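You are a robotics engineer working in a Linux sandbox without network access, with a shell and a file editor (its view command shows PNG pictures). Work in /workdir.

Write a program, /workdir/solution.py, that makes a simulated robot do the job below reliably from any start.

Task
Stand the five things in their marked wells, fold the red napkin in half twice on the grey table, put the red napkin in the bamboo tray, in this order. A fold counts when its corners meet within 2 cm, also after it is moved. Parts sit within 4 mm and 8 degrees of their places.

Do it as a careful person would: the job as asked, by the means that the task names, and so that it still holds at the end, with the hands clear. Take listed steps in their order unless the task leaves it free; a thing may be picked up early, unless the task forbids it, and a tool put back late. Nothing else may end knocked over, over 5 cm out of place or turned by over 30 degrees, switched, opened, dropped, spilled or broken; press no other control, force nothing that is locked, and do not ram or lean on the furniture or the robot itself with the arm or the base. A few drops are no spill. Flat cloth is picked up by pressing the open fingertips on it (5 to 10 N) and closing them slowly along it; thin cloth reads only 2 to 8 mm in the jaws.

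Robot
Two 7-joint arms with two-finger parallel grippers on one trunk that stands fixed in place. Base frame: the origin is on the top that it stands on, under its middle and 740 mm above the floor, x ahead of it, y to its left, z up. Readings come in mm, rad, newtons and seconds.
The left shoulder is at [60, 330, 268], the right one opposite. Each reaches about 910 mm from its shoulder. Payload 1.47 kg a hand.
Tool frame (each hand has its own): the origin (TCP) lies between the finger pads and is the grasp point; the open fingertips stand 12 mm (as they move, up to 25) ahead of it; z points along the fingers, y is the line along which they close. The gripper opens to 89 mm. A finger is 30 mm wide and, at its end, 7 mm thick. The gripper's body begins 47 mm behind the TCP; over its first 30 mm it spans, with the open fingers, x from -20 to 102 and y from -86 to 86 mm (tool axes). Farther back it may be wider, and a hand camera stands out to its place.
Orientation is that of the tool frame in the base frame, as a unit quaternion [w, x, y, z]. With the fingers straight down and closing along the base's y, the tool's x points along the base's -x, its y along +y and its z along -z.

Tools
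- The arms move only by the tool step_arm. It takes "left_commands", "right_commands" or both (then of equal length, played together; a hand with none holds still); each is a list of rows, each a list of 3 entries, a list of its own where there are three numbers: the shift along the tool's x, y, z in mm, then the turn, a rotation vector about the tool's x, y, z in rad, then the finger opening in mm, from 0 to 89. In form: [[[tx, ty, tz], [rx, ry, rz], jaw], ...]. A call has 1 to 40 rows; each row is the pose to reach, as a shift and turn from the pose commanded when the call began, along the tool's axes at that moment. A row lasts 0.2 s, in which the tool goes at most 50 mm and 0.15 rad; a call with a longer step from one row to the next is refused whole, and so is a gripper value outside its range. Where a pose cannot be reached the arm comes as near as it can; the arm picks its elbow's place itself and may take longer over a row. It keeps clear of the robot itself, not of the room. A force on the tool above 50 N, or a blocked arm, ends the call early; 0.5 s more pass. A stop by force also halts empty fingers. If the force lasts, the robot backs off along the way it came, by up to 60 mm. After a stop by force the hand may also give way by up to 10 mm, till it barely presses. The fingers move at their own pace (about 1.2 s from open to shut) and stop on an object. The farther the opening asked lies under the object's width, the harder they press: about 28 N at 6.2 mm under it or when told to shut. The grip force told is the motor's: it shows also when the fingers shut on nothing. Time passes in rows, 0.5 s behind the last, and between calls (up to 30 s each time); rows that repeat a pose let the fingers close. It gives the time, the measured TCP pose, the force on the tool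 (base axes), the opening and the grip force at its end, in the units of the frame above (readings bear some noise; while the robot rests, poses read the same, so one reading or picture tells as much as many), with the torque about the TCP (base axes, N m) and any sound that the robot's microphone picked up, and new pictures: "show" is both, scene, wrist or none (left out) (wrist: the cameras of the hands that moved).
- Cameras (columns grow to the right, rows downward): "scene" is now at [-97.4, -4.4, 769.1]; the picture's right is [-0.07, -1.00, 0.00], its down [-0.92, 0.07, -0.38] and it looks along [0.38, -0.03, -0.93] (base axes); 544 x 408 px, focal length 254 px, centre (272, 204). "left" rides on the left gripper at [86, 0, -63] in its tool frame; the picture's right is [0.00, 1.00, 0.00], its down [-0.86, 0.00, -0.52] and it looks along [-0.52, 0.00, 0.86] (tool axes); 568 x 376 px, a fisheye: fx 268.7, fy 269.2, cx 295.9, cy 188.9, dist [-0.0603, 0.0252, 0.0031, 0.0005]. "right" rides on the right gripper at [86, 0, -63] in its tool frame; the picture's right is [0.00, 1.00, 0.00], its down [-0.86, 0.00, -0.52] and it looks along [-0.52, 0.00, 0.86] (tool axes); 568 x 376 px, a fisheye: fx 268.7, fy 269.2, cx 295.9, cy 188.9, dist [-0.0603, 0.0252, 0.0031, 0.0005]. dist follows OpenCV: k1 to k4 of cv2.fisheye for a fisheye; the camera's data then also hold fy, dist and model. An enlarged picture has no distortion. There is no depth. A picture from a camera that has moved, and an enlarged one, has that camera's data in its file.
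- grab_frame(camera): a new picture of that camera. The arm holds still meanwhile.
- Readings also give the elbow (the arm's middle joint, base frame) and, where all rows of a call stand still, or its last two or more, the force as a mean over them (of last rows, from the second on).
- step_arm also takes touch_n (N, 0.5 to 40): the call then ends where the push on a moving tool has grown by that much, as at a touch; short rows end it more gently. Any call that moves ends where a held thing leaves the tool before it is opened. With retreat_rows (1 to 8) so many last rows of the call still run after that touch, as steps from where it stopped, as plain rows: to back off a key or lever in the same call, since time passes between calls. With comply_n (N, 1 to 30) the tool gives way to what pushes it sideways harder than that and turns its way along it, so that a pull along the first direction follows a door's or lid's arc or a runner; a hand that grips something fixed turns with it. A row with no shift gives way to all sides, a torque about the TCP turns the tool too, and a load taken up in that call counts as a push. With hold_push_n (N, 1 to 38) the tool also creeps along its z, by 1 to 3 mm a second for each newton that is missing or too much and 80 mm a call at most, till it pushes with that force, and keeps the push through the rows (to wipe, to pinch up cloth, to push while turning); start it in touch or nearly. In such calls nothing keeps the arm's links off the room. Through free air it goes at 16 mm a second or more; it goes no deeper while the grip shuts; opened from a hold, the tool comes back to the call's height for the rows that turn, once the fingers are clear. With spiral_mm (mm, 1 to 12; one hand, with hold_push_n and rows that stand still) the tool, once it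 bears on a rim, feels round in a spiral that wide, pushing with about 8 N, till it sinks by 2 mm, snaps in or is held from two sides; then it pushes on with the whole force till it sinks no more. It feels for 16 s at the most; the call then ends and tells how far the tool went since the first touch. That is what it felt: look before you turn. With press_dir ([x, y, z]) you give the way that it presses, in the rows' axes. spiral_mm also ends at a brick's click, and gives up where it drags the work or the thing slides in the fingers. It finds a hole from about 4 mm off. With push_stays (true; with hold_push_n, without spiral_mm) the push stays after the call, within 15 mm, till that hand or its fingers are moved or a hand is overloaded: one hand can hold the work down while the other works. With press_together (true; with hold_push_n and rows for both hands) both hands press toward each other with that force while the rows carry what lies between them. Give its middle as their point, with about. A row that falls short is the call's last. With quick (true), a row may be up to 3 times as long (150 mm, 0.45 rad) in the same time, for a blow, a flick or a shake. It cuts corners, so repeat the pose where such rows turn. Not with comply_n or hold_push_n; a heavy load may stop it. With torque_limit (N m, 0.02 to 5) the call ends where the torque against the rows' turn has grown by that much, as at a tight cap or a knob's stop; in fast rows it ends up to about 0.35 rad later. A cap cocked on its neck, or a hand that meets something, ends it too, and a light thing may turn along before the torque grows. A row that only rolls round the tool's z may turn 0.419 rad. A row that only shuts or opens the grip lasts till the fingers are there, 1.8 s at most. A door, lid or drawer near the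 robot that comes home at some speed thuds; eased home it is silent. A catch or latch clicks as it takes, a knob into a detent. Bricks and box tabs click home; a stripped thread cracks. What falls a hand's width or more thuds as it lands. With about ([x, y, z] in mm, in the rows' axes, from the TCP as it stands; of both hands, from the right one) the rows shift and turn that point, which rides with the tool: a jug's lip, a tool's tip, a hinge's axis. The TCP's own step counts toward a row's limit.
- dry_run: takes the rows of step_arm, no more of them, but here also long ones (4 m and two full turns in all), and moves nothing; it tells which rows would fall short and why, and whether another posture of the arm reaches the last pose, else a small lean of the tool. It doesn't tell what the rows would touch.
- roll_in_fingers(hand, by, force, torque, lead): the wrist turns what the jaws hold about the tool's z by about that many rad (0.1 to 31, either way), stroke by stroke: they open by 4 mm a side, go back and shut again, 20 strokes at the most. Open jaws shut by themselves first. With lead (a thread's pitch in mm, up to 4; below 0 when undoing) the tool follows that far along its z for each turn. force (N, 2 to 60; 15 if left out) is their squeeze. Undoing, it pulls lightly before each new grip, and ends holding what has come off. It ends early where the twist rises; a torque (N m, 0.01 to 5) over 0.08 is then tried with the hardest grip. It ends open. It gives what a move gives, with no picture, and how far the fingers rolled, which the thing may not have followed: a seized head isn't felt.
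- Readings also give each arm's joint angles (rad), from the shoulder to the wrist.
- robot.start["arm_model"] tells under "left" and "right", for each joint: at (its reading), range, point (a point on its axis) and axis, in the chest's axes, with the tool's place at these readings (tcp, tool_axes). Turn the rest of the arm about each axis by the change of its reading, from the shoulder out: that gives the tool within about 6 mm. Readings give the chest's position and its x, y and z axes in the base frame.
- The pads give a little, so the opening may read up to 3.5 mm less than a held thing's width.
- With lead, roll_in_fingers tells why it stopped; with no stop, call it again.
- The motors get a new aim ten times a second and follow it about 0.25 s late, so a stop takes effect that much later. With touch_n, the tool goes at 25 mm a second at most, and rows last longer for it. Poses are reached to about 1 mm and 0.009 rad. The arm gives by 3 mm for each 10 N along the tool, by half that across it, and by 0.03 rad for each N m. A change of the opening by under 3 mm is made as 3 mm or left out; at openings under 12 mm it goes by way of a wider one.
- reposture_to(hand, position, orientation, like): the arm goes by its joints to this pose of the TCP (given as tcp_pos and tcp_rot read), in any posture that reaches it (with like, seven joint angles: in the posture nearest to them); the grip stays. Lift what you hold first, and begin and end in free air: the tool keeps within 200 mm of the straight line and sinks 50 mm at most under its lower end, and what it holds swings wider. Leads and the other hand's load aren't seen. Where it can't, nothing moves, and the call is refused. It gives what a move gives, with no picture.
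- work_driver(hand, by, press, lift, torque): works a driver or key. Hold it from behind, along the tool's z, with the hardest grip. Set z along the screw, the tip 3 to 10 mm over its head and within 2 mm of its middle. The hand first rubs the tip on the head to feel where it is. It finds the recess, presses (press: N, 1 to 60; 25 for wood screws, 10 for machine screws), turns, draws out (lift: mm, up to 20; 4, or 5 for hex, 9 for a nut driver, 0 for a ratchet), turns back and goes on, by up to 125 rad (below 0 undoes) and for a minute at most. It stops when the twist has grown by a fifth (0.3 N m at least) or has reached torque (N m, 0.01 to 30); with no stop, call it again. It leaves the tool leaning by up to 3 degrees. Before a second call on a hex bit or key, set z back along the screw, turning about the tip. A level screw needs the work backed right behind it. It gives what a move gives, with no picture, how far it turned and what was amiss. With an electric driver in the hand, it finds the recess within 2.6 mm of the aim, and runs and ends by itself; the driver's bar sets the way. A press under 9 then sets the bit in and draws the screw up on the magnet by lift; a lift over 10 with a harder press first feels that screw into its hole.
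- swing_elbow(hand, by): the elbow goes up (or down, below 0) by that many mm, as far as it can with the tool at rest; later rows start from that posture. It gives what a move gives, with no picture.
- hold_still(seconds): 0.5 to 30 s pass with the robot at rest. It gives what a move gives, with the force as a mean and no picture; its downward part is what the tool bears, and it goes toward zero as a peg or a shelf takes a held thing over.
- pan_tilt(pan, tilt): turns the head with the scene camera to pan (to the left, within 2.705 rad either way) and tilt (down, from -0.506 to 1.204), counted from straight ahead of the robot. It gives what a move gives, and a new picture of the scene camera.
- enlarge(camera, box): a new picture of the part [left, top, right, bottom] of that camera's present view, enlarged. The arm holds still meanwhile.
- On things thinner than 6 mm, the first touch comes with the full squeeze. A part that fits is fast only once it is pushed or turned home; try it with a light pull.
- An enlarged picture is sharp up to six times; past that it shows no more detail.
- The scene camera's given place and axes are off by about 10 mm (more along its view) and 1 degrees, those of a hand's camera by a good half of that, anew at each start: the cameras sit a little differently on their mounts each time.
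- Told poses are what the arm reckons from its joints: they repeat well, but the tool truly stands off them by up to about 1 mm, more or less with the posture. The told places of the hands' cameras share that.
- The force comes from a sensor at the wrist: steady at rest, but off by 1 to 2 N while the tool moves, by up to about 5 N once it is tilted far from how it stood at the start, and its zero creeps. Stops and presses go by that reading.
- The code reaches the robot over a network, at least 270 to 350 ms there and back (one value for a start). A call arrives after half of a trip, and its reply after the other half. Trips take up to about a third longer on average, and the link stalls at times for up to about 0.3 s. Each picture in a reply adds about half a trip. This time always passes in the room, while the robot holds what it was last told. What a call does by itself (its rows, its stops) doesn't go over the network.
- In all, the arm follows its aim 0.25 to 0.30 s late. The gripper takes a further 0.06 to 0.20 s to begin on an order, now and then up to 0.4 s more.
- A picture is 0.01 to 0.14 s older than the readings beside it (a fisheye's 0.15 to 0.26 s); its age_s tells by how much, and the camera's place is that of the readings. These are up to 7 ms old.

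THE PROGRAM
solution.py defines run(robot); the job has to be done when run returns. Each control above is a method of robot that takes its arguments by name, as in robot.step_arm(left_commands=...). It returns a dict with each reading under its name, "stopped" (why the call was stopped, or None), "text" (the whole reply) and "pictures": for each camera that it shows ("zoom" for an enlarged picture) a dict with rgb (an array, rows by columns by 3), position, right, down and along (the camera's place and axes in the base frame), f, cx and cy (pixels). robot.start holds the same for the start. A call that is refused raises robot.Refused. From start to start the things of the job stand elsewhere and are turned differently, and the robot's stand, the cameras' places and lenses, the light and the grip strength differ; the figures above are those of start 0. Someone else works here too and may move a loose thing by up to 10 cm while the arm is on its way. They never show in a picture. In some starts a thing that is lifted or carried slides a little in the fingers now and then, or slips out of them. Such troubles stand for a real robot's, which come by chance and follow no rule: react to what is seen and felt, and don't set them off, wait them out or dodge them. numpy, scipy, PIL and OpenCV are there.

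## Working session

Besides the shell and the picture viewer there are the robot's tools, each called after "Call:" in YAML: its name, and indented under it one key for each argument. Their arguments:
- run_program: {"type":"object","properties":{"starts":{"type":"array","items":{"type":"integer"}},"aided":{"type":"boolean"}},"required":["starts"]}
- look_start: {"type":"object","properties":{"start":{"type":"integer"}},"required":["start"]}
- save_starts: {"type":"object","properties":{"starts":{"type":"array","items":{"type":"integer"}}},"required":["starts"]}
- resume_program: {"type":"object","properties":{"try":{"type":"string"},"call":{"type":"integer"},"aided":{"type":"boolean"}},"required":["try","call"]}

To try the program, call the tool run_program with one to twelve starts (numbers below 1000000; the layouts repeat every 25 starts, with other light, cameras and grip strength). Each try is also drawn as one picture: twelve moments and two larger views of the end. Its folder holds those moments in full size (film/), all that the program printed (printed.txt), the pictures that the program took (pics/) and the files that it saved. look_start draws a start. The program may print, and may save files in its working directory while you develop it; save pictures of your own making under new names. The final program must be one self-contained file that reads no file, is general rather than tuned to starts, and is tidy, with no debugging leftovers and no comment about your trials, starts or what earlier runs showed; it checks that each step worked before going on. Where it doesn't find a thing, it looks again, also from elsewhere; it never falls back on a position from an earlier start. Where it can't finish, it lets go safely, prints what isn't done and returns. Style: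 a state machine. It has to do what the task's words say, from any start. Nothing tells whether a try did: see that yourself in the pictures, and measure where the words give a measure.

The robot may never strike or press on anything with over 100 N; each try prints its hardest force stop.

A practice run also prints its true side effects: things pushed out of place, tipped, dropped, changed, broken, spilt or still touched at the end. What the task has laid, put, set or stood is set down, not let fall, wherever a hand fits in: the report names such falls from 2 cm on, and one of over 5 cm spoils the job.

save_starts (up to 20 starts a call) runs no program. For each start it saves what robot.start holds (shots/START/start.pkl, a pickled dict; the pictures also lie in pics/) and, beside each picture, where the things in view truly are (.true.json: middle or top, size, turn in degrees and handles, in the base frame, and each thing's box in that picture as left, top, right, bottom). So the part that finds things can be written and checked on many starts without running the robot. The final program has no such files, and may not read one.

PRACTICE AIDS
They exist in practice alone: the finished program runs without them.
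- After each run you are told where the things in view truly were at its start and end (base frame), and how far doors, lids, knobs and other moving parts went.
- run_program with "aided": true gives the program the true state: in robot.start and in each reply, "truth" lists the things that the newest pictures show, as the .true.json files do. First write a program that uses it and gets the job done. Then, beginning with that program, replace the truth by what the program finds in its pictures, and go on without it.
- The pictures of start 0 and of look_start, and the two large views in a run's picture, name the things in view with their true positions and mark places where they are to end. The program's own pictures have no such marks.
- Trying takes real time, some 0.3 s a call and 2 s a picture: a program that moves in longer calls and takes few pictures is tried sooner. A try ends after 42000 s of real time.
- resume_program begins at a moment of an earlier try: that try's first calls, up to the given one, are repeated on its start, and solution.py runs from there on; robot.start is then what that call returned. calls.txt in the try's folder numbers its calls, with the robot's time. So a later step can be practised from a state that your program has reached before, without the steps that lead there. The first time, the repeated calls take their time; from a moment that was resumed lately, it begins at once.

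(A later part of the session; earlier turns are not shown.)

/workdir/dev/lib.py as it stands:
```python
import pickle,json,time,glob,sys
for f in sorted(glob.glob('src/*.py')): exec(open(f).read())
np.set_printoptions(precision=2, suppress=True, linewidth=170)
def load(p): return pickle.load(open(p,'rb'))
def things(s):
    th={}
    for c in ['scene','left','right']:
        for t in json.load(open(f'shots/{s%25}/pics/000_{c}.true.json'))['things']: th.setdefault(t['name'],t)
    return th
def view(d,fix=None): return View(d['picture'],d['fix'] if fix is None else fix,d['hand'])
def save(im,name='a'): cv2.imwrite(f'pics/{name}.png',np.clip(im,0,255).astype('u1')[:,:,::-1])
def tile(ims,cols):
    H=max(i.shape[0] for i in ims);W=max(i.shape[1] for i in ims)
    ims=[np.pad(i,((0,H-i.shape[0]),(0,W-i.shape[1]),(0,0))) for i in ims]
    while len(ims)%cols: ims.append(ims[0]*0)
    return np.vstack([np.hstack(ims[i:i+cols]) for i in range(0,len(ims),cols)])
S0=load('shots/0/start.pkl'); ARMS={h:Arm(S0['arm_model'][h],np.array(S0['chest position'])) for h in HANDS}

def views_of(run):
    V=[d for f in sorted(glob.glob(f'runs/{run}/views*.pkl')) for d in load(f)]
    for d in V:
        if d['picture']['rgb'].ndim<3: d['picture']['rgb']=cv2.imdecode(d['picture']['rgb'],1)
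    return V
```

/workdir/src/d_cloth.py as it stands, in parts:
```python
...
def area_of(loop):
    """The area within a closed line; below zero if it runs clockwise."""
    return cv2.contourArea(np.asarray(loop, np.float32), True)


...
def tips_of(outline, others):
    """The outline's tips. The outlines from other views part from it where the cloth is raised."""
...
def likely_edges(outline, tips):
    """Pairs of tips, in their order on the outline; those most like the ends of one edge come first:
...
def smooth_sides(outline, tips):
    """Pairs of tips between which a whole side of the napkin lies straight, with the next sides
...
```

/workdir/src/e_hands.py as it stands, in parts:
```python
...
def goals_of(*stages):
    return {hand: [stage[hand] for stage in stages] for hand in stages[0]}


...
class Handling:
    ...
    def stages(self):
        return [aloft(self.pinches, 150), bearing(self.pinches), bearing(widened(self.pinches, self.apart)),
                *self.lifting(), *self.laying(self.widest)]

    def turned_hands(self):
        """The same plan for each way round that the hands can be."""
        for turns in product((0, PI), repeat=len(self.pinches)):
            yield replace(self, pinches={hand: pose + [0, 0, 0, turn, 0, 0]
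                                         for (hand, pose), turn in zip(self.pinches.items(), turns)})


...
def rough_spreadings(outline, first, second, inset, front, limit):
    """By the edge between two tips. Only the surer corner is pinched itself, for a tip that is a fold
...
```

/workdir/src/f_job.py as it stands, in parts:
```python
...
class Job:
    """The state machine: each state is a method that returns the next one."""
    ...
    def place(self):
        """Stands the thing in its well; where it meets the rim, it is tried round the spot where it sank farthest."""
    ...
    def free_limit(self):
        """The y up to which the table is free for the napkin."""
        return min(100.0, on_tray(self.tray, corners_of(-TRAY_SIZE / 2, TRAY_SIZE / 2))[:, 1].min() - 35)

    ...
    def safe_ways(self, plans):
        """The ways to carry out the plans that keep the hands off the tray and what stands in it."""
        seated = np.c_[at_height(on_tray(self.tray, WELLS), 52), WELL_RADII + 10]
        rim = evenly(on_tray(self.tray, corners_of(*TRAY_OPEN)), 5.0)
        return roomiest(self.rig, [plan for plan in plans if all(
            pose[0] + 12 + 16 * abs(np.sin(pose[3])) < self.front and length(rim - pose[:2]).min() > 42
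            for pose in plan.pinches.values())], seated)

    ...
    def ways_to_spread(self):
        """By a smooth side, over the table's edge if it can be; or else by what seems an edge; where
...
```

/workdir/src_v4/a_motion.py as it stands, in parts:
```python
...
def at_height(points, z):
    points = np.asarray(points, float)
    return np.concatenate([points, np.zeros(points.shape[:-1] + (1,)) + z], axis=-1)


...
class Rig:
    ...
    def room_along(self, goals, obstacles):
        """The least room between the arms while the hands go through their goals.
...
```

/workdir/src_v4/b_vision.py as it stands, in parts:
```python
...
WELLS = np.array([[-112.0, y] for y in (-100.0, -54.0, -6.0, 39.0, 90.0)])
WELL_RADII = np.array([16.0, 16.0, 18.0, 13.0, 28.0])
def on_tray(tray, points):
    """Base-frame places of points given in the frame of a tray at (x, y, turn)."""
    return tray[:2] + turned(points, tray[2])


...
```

View /workdir/pics/a.png

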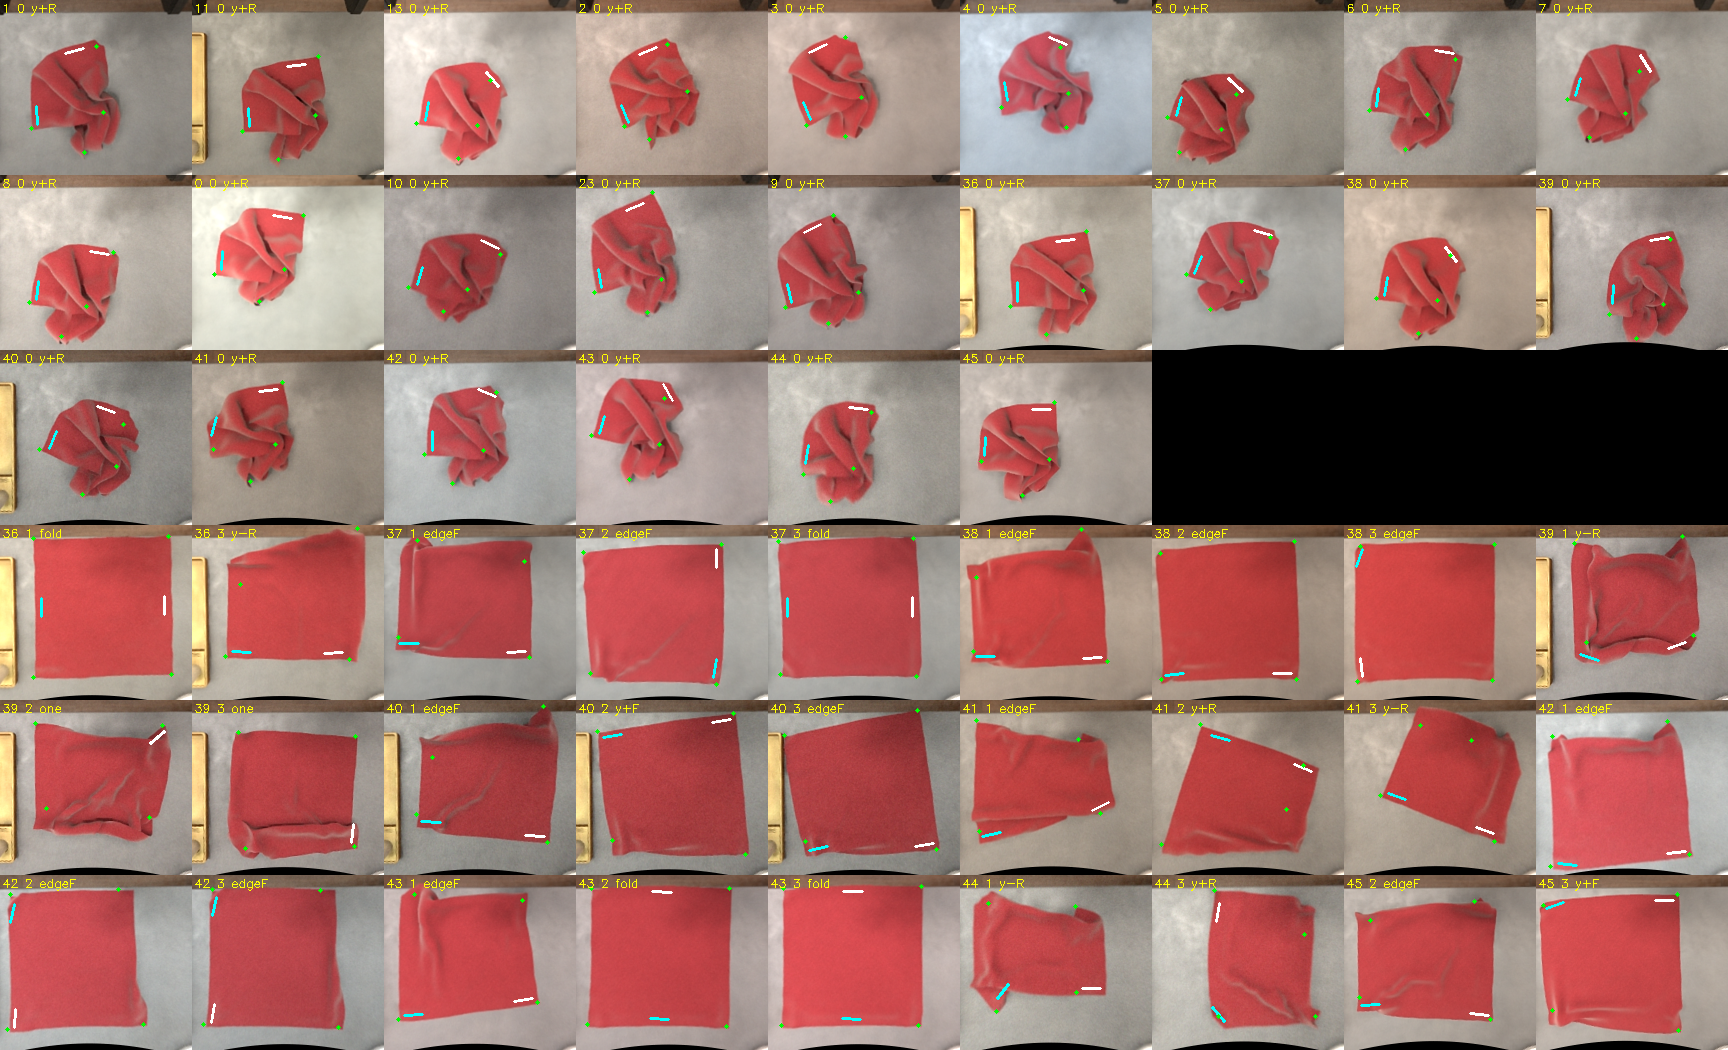

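```bash
cd /workdir && cat > dev/t47.py <<'E'
exec(open('dev/lib.py').read())
class Fake:
    start=S0; Refused=RuntimeError
for d in load('pics/surv060.pkl'):
    if not(d['run'].endswith('39') and d['k'] in (2,3)): continue
    job=Job(Fake()); job.front=500.6; job.tray=np.array([300.5,220,0.])
    a,o,b=d['outlines']; tips=tips_of(o,(a,b)); table=(job.front,job.free_limit())
    seated = np.c_[at_height(on_tray(job.tray, WELLS), 52), WELL_RADII + 10]
    print(d['k'],[(s[0].round(),s[1].place.round(),s[2].place.round()) for s in smooth_sides(o,tips)])
    for pair in likely_edges(o,tips)[:5]:
        for inset in (55,80,105):
            print(' ',pair[0].place.round(),pair[1].place.round(),round(pair[0].trust,2),round(pair[1].trust,2),inset,[([p[:2].round().tolist() for p in pl.pinches.values()],max(job.rig.room_along(goals_of(*w.stages()),seated) for w in pl.turned_hands()),len(job.safe_ways([pl]))) for pl in rough_spreadings(o,*pair,inset,*table)])
E
python3 dev/t47.py | sed 's/np.float64//g' | cut -c1-200; sed -n '/^32[1-9] /p;/^33[0-6] /p' runs/060_start43/calls.log | grep step_arm | cut -c1-230; echo; sed -n '/^36[0-9] /p;/^37[0-2] /p' runs/060_start42/calls.log | grep step_arm | cut -c1-230
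```

```text
2 []
  [ 187. -193.] [ 471. -268.] 0.1 0.27 55 [([[216.0, -219.0], [434.0, -261.0]], -inf, 0), ([[434.0, -261.0], [216.0, -219.0]], -inf, 0)]
  [ 187. -193.] [ 471. -268.] 0.1 0.27 80 [([[233.0, -223.0], [434.0, -261.0]], -inf, 0), ([[434.0, -261.0], [233.0, -223.0]], -inf, 0)]
  [ 187. -193.] [ 471. -268.] 0.1 0.27 105 [([[259.0, -234.0], [434.0, -261.0]], -inf, 0), ([[434.0, -261.0], [259.0, -234.0]], -inf, 0)]
  [222.  48.] [ 204. -236.] 0.17 0.18 55 [([[222.0, -6.0], [203.0, -199.0]], (1.901759252728013), 0), ([[203.0, -199.0], [222.0, -6.0]], -inf, 0)]
  [222.  48.] [ 204. -236.] 0.17 0.18 80 [([[218.0, -26.0], [203.0, -199.0]], -inf, 0), ([[203.0, -199.0], [218.0, -26.0]], -inf, 0)]
  [222.  48.] [ 204. -236.] 0.17 0.18 105 []
  [472.  44.] [204. -12.] 0.03 0.08 55 [([[418.0, 31.0], [229.0, 15.0]], -inf, 0), ([[229.0, 15.0], [418.0, 31.0]], -inf, 0)]
  [472.  44.] [204. -12.] 0.03 0.08 80 [([[392.0, 31.0], [229.0, 15.0]], -inf, 0), ([[229.0, 15.0], [392.0, 31.0]], -inf, 0)]
  [472.  44.] [204. -12.] 0.03 0.08 105 [([[369.0, 31.0], [229.0, 15.0]], -inf, 0), ([[229.0, 15.0], [369.0, 31.0]], (3.945018095288191), 0)]
  [ 204. -236.] [ 471. -268.] 0.18 0.27 55 [([[260.0, -235.0], [434.0, -261.0]], -inf, 0), ([[434.0, -261.0], [260.0, -235.0]], -inf, 0)]
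  [ 204. -236.] [ 471. -268.] 0.18 0.27 80 []
  [ 204. -236.] [ 471. -268.] 0.18 0.27 105 []
  [ 471. -268.] [472.  44.] 0.27 0.03 55 [([[438.0, -251.0], [452.0, -9.0]], -inf, 0), ([[452.0, -9.0], [438.0, -251.0]], (22.567971183638278), 2)]
  [ 471. -268.] [472.  44.] 0.27 0.03 80 [([[438.0, -251.0], [446.0, -29.0]], -inf, 0), ([[446.0, -29.0], [438.0, -251.0]], (18.69276822002658), 2)]
  [ 471. -268.] [472.  44.] 0.27 0.03 105 [([[438.0, -251.0], [438.0, -52.0]], -inf, 0), ([[438.0, -52.0], [438.0, -251.0]], (19.942447200415018), 4)]
3 []
  [ 438. -267.] [447.  24.] 0.44 0.1 55 [([[427.0, -232.0], [440.0, -30.0]], -inf, 0), ([[440.0, -30.0], [427.0, -232.0]], (25.853738968430918), 1)]
  [ 438. -267.] [447.  24.] 0.44 0.1 80 [([[427.0, -232.0], [440.0, -54.0]], -inf, 0), ([[440.0, -54.0], [427.0, -232.0]], (13.943000218650056), 2)]
  [ 438. -267.] [447.  24.] 0.44 0.1 105 []
  [447.  24.] [159.  14.] 0.1 0.08 55 [([[410.0, 19.0], [184.0, 13.0]], -inf, 0), ([[184.0, 13.0], [410.0, 19.0]], (21.37505039854956), 2)]
  [447.  24.] [159.  14.] 0.1 0.08 80 [([[410.0, 19.0], [201.0, 24.0]], -inf, 0), ([[201.0, 24.0], [410.0, 19.0]], (18.4617159156101), 2)]
  [447.  24.] [159.  14.] 0.1 0.08 105 [([[410.0, 19.0], [217.0, 28.0]], (2.9632503782219146), 0), ([[217.0, 28.0], [410.0, 19.0]], (17.486682842255746), 2)]
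  [ 173. -267.] [ 438. -267.] 0.47 0.44 55 [([[208.0, -256.0], [385.0, -250.0]], -inf, 0), ([[385.0, -250.0], [208.0, -256.0]], -inf, 0)]
  [ 173. -267.] [ 438. -267.] 0.47 0.44 80 []
  [ 173. -267.] [ 438. -267.] 0.47 0.44 105 []
  [447.  24.] [195.  39.] 0.1 0.11 55 []
  [447.  24.] [195.  39.] 0.1 0.11 80 []
  [447.  24.] [195.  39.] 0.1 0.11 105 []
  [148. -66.] [ 173. -267.] 0.11 0.47 55 []
  [148. -66.] [ 173. -267.] 0.11 0.47 80 []
  [148. -66.] [ 173. -267.] 0.11 0.47 105 []
322 step_arm {'right_commands': 1} real 2468 t=643.2 |r [333.6, -224.7, 174.1] F[0.2, 0.2, 0.2] gap 43.6 gf 0.1 None
324 step_arm {'left_commands': 1} real 2476 t=647.0 |l [326.3, 76.0, 173.5] F[0.3, 0.1, -0.1] gap 43.9 gf 0.1 None
328 step_arm {'left_commands': 5, 'right_commands': 5} real 2487 t=652.0 |l [326.3, 76.3, 33.5] F[0.1, 0.1, -0.2] gap 43.9 gf 0.1 |r [332.6, -224.8, 33.6] F[0.1, 0.3, 0.2] gap 43.6 gf 0.1 None
329 step_arm {'left_commands': 21, 'right_commands': 21, 'hold_push_n': 6.0} real 2615 t=670.8 |l [327.1, 74.5, 26.0] F[0.2, -0.1, 5.4] gap 2.0 gf 28.2 |r [334.1, -224.3, 25.8] F[-1.2, -0.5, 8.9] gap 2.0 gf 28.1 None
330 step_arm {'left_commands': 1, 'right_commands': 1} real 2632 t=671.9 |l [325.7, 75.9, 36.8] F[0.1, 0.0, -0.4] gap 2.0 gf 28.1 |r [332.2, -224.8, 37.1] F[-0.1, 0.2, 0.1] gap 2.0 gf 28.0 None
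331 step_arm {'left_commands': 23, 'right_commands': 23} real 2694 t=677.7 |l [161.8, 100.5, 190.8] F[0.5, 0.0, -0.5] gap 2.0 gf 27.3 |r [456.5, 105.5, 192.3] F[-0.4, 0.2, 0.1] gap 2.0 gf 27.7 None
332 step_arm {'left_commands': 14, 'right_commands': 14} real 2738 t=681.5 |l [159.8, -95.0, 34.1] F[0.1, 0.4, -0.2] gap 2.0 gf 28.0 |r [456.0, -94.7, 35.3] F[-0.2, 0.4, 0.1] gap 2.0 gf 27.7 None
333 step_arm {'left_commands': 1, 'right_commands': 1} real 2754 t=683.0 |l [159.9, -94.8, 34.2] F[0.0, 0.3, -0.1] gap 26.1 gf 0.1 |r [456.4, -94.8, 35.3] F[-0.3, 0.3, 0.4] gap 26.1 gf 0.1 None
334 step_arm {'left_commands': 8, 'right_commands': 8} real 2769 t=686.4 |l [159.9, -109.2, 171.5] F[0.0, 0.0, 0.0] gap 26.1 gf 0.1 |r [456.4, -109.3, 173.7] F[-0.1, 0.3, -0.2] gap 26.1 gf 0.1 None
336 step_arm {'right_commands': 20} real 2797 t=696.2 |r [452.5, -84.6, 302.2] F[0.2, 0.3, -0.1] gap 88.8 gf 0.0 None

361 step_arm {'left_commands': 1} real 3449 t=730.3 |l [309.7, 90.7, 172.7] F[0.5, 0.1, -0.7] gap 43.7 gf 0.0 None
365 step_arm {'left_commands': 5, 'right_commands': 5} real 3460 t=734.4 |l [309.6, 91.0, 33.4] F[0.2, 0.4, -0.3] gap 43.7 gf 0.1 |r [325.9, -212.4, 33.5] F[0.2, -0.4, -0.9] gap 43.7 gf 0.0 None
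366 step_arm {'left_commands': 21, 'right_commands': 21, 'hold_push_n': 6.0} real 3610 t=751.5 |l [310.7, 89.8, 25.9] F[-0.1, -0.2, 6.2] gap 1.9 gf 13.5 |r [326.6, -212.5, 25.7] F[0.1, -0.1, 6.2] gap 1.9 gf 28.0 None
367 step_arm {'left_commands': 1, 'right_commands': 1} real 3621 t=752.6 |l [308.8, 92.0, 37.1] F[0.0, 0.1, -0.5] gap 1.9 gf 13.7 |r [325.5, -213.3, 37.4] F[0.3, -0.1, -1.2] gap 1.9 gf 28.1 None
368 step_arm {'left_commands': 23, 'right_commands': 23} real 3675 t=758.4 |l [160.0, 101.1, 191.1] F[0.9, 0.2, -0.7] gap 1.9 gf 13.2 |r [458.4, 105.6, 192.1] F[0.3, -0.1, -0.9] gap 1.9 gf 28.1 None
369 step_arm {'left_commands': 14, 'right_commands': 14} real 3712 t=762.1 |l [157.8, -94.4, 34.9] F[0.8, 0.0, 0.0] gap 1.9 gf 13.5 |r [458.0, -93.5, 34.7] F[0.5, -0.4, -0.8] gap 1.9 gf 27.9 None
370 step_arm {'left_commands': 1, 'right_commands': 1} real 3725 t=763.8 |l [157.5, -94.1, 34.9] F[0.8, -0.1, -0.2] gap 25.8 gf 0.0 |r [458.3, -93.7, 34.6] F[0.2, -0.3, -0.6] gap 25.8 gf 0.0 None
371 step_arm {'left_commands': 8, 'right_commands': 8} real 3736 t=766.2 |l [157.5, -109.0, 172.7] F[0.7, 0.3, -0.5] gap 25.8 gf 0.1 |r [457.8, -108.7, 173.3] F[0.1, -0.3, -0.9] gap 25.8 gf 0.1 None
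```

```bash
cd /workdir && cat > dev/t47.py <<'E'
exec(open('dev/lib.py').read())
class Fake:
    start=S0; Refused=RuntimeError
print(things(39)['bamboo tray']['centre'])
for d in load('pics/surv060.pkl'):
    if not(d['run'].endswith('39') and d['k'] in (2,3)): continue
    job=Job(Fake()); job.front=500.6; job.tray=np.array([300.5,220,0.]); job.repeats=1; job.last_hold=np.array([325,31.])
    a,o,b=d['outlines']; job.outline=o; job.tips=tips_of(o,(a,b)); job.areas=[area_of(o)]
    for pl in islice(job.ways_to_spread(),3): print([p[:2].round().tolist() for p in pl.pinches.values()],pl.course.way)
E
python3 dev/t47.py; grep -n "def ways_to_spread" -A 22 src/f_job.py
```

```text
443:    def ways_to_spread(self):
444-        """By a smooth side, over the table's edge if it can be; or else by what seems an edge; where
445-        that has not helped for a while, with one hand. A side that was just held would keep its flaws."""
446-        outline, table = self.outline, (self.front, self.free_limit())
447-        plans = [(stray + 7 * (plan.course.way != PI) + 20 * self.times_held(plan), plan)
448-                 for stray, *pair in smooth_sides(outline, self.tips)
449-                 for plan in side_spreadings(*pair, *table) if self.times_held(plan) < 2]
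450-        for _, plan in sorted(plans, key=lambda entry: entry[0]):
451-            yield from self.safe_ways([plan])[:2]
452-        if len(self.areas) % 4 or max(self.areas[-2:]) > 0.55 * SIDE ** 2:
453-            for pair, inset in product(likely_edges(outline, self.tips)[:7], (55, 80)):
454-                plans = rough_spreadings(outline, *pair, inset, *table)
455-                yield from self.safe_ways(plan for plan in plans if not self.times_held(plan))[:1]
456-        for tip in sorted(self.tips, key=lambda tip: -tip.trust):
457-            yield from self.safe_ways(draggings(corner_pinch(tip, 1), table[1]))[:1]
458-        yield from self.safe_ways(draggings(over_cloth(outline.mean(0), PI / 2), table[1]))
459-
460-    def spread(self):
461-        """Hangs the napkin from an edge, pulls it taut and lays it out on the table."""
462-        rig = self.rig
463-        self.areas.append(area_of(self.outline))
464-        if len(self.areas) > MOST_SPREADS:
465-            return NoneTraceback (most recent call last):
  File "/workdir/dev/t47.py", line 4, in <module>
    print(things(39)['bamboo tray']['centre'])
          ~~~~~~~~~~^^^^^^^^^^^^^^^
KeyError: 'bamboo tray'
```

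```bash
cd /workdir; ls; ls src dev; wc -l src/*; cat dev/lim.py; cat build.py
```

```text
build.py
dev
pics
runs
shots
solution.py
src
src_v1
src_v2
src_v3
src_v4
start0
tab.py
dev:
base.py
c1.py
e1.py
e2.py
e3.py
e4.py
e5.py
e6.py
e7.py
e8.py
fix.py
fixed.py
hands.py
k1.py
k2.py
k3.py
k4.py
kin.py
lib.py
lim.py
log.py
ly.py
m.py
mont.py
outl.pkl
p1.py
pv.py
pv2.py
pv3.py
q.py
queue.txt
r1.py
show.sh
spy.py
spy2.py
src_old
src_old2
sub.py
sum.py
t1.py
t10.py
t11.py
t12.py
t13.py
t14.py
t2.py
t20.py
t21.py
t22.py
t23.py
t24.py
t25.py
t26.py
t27.py
t28.py
t29.py
t3.py
t30.py
t31.py
t32.py
t33.py
t34.py
t35.py
t36.py
t4.py
t40.py
t41.py
t42.py
t43.py
t44.py
t45.py
t46.py
t47.py
t5.py
t6.py
t7.py
t8.py
t9.py
trace.py
v1.py
vw.py
whole.py
x.py
y.py
z.py
zj.py
zv.py

src:
a_motion.py
b_vision.py
c_things.py
d_cloth.py
e_hands.py
f_job.py
   419 src/a_motion.py
   227 src/b_vision.py
   214 src/c_things.py
   203 src/d_cloth.py
   377 src/e_hands.py
   593 src/f_job.py
  2033 total
MOST_TROUBLES=4; MOST_SPREADS=7
"""build.py [dev tail files...]: concatenates src/*.py (and dev tails) into solution.py"""
import sys,glob
text=''.join(open(f).read() for f in sorted(glob.glob('src/*.py')))
for f in sys.argv[1:]: text+='\n\n'+open(f).read()
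open('solution.py','w').write(text); compile(text,'solution.py','exec'); print(len(text.split('\n')),'lines')
```

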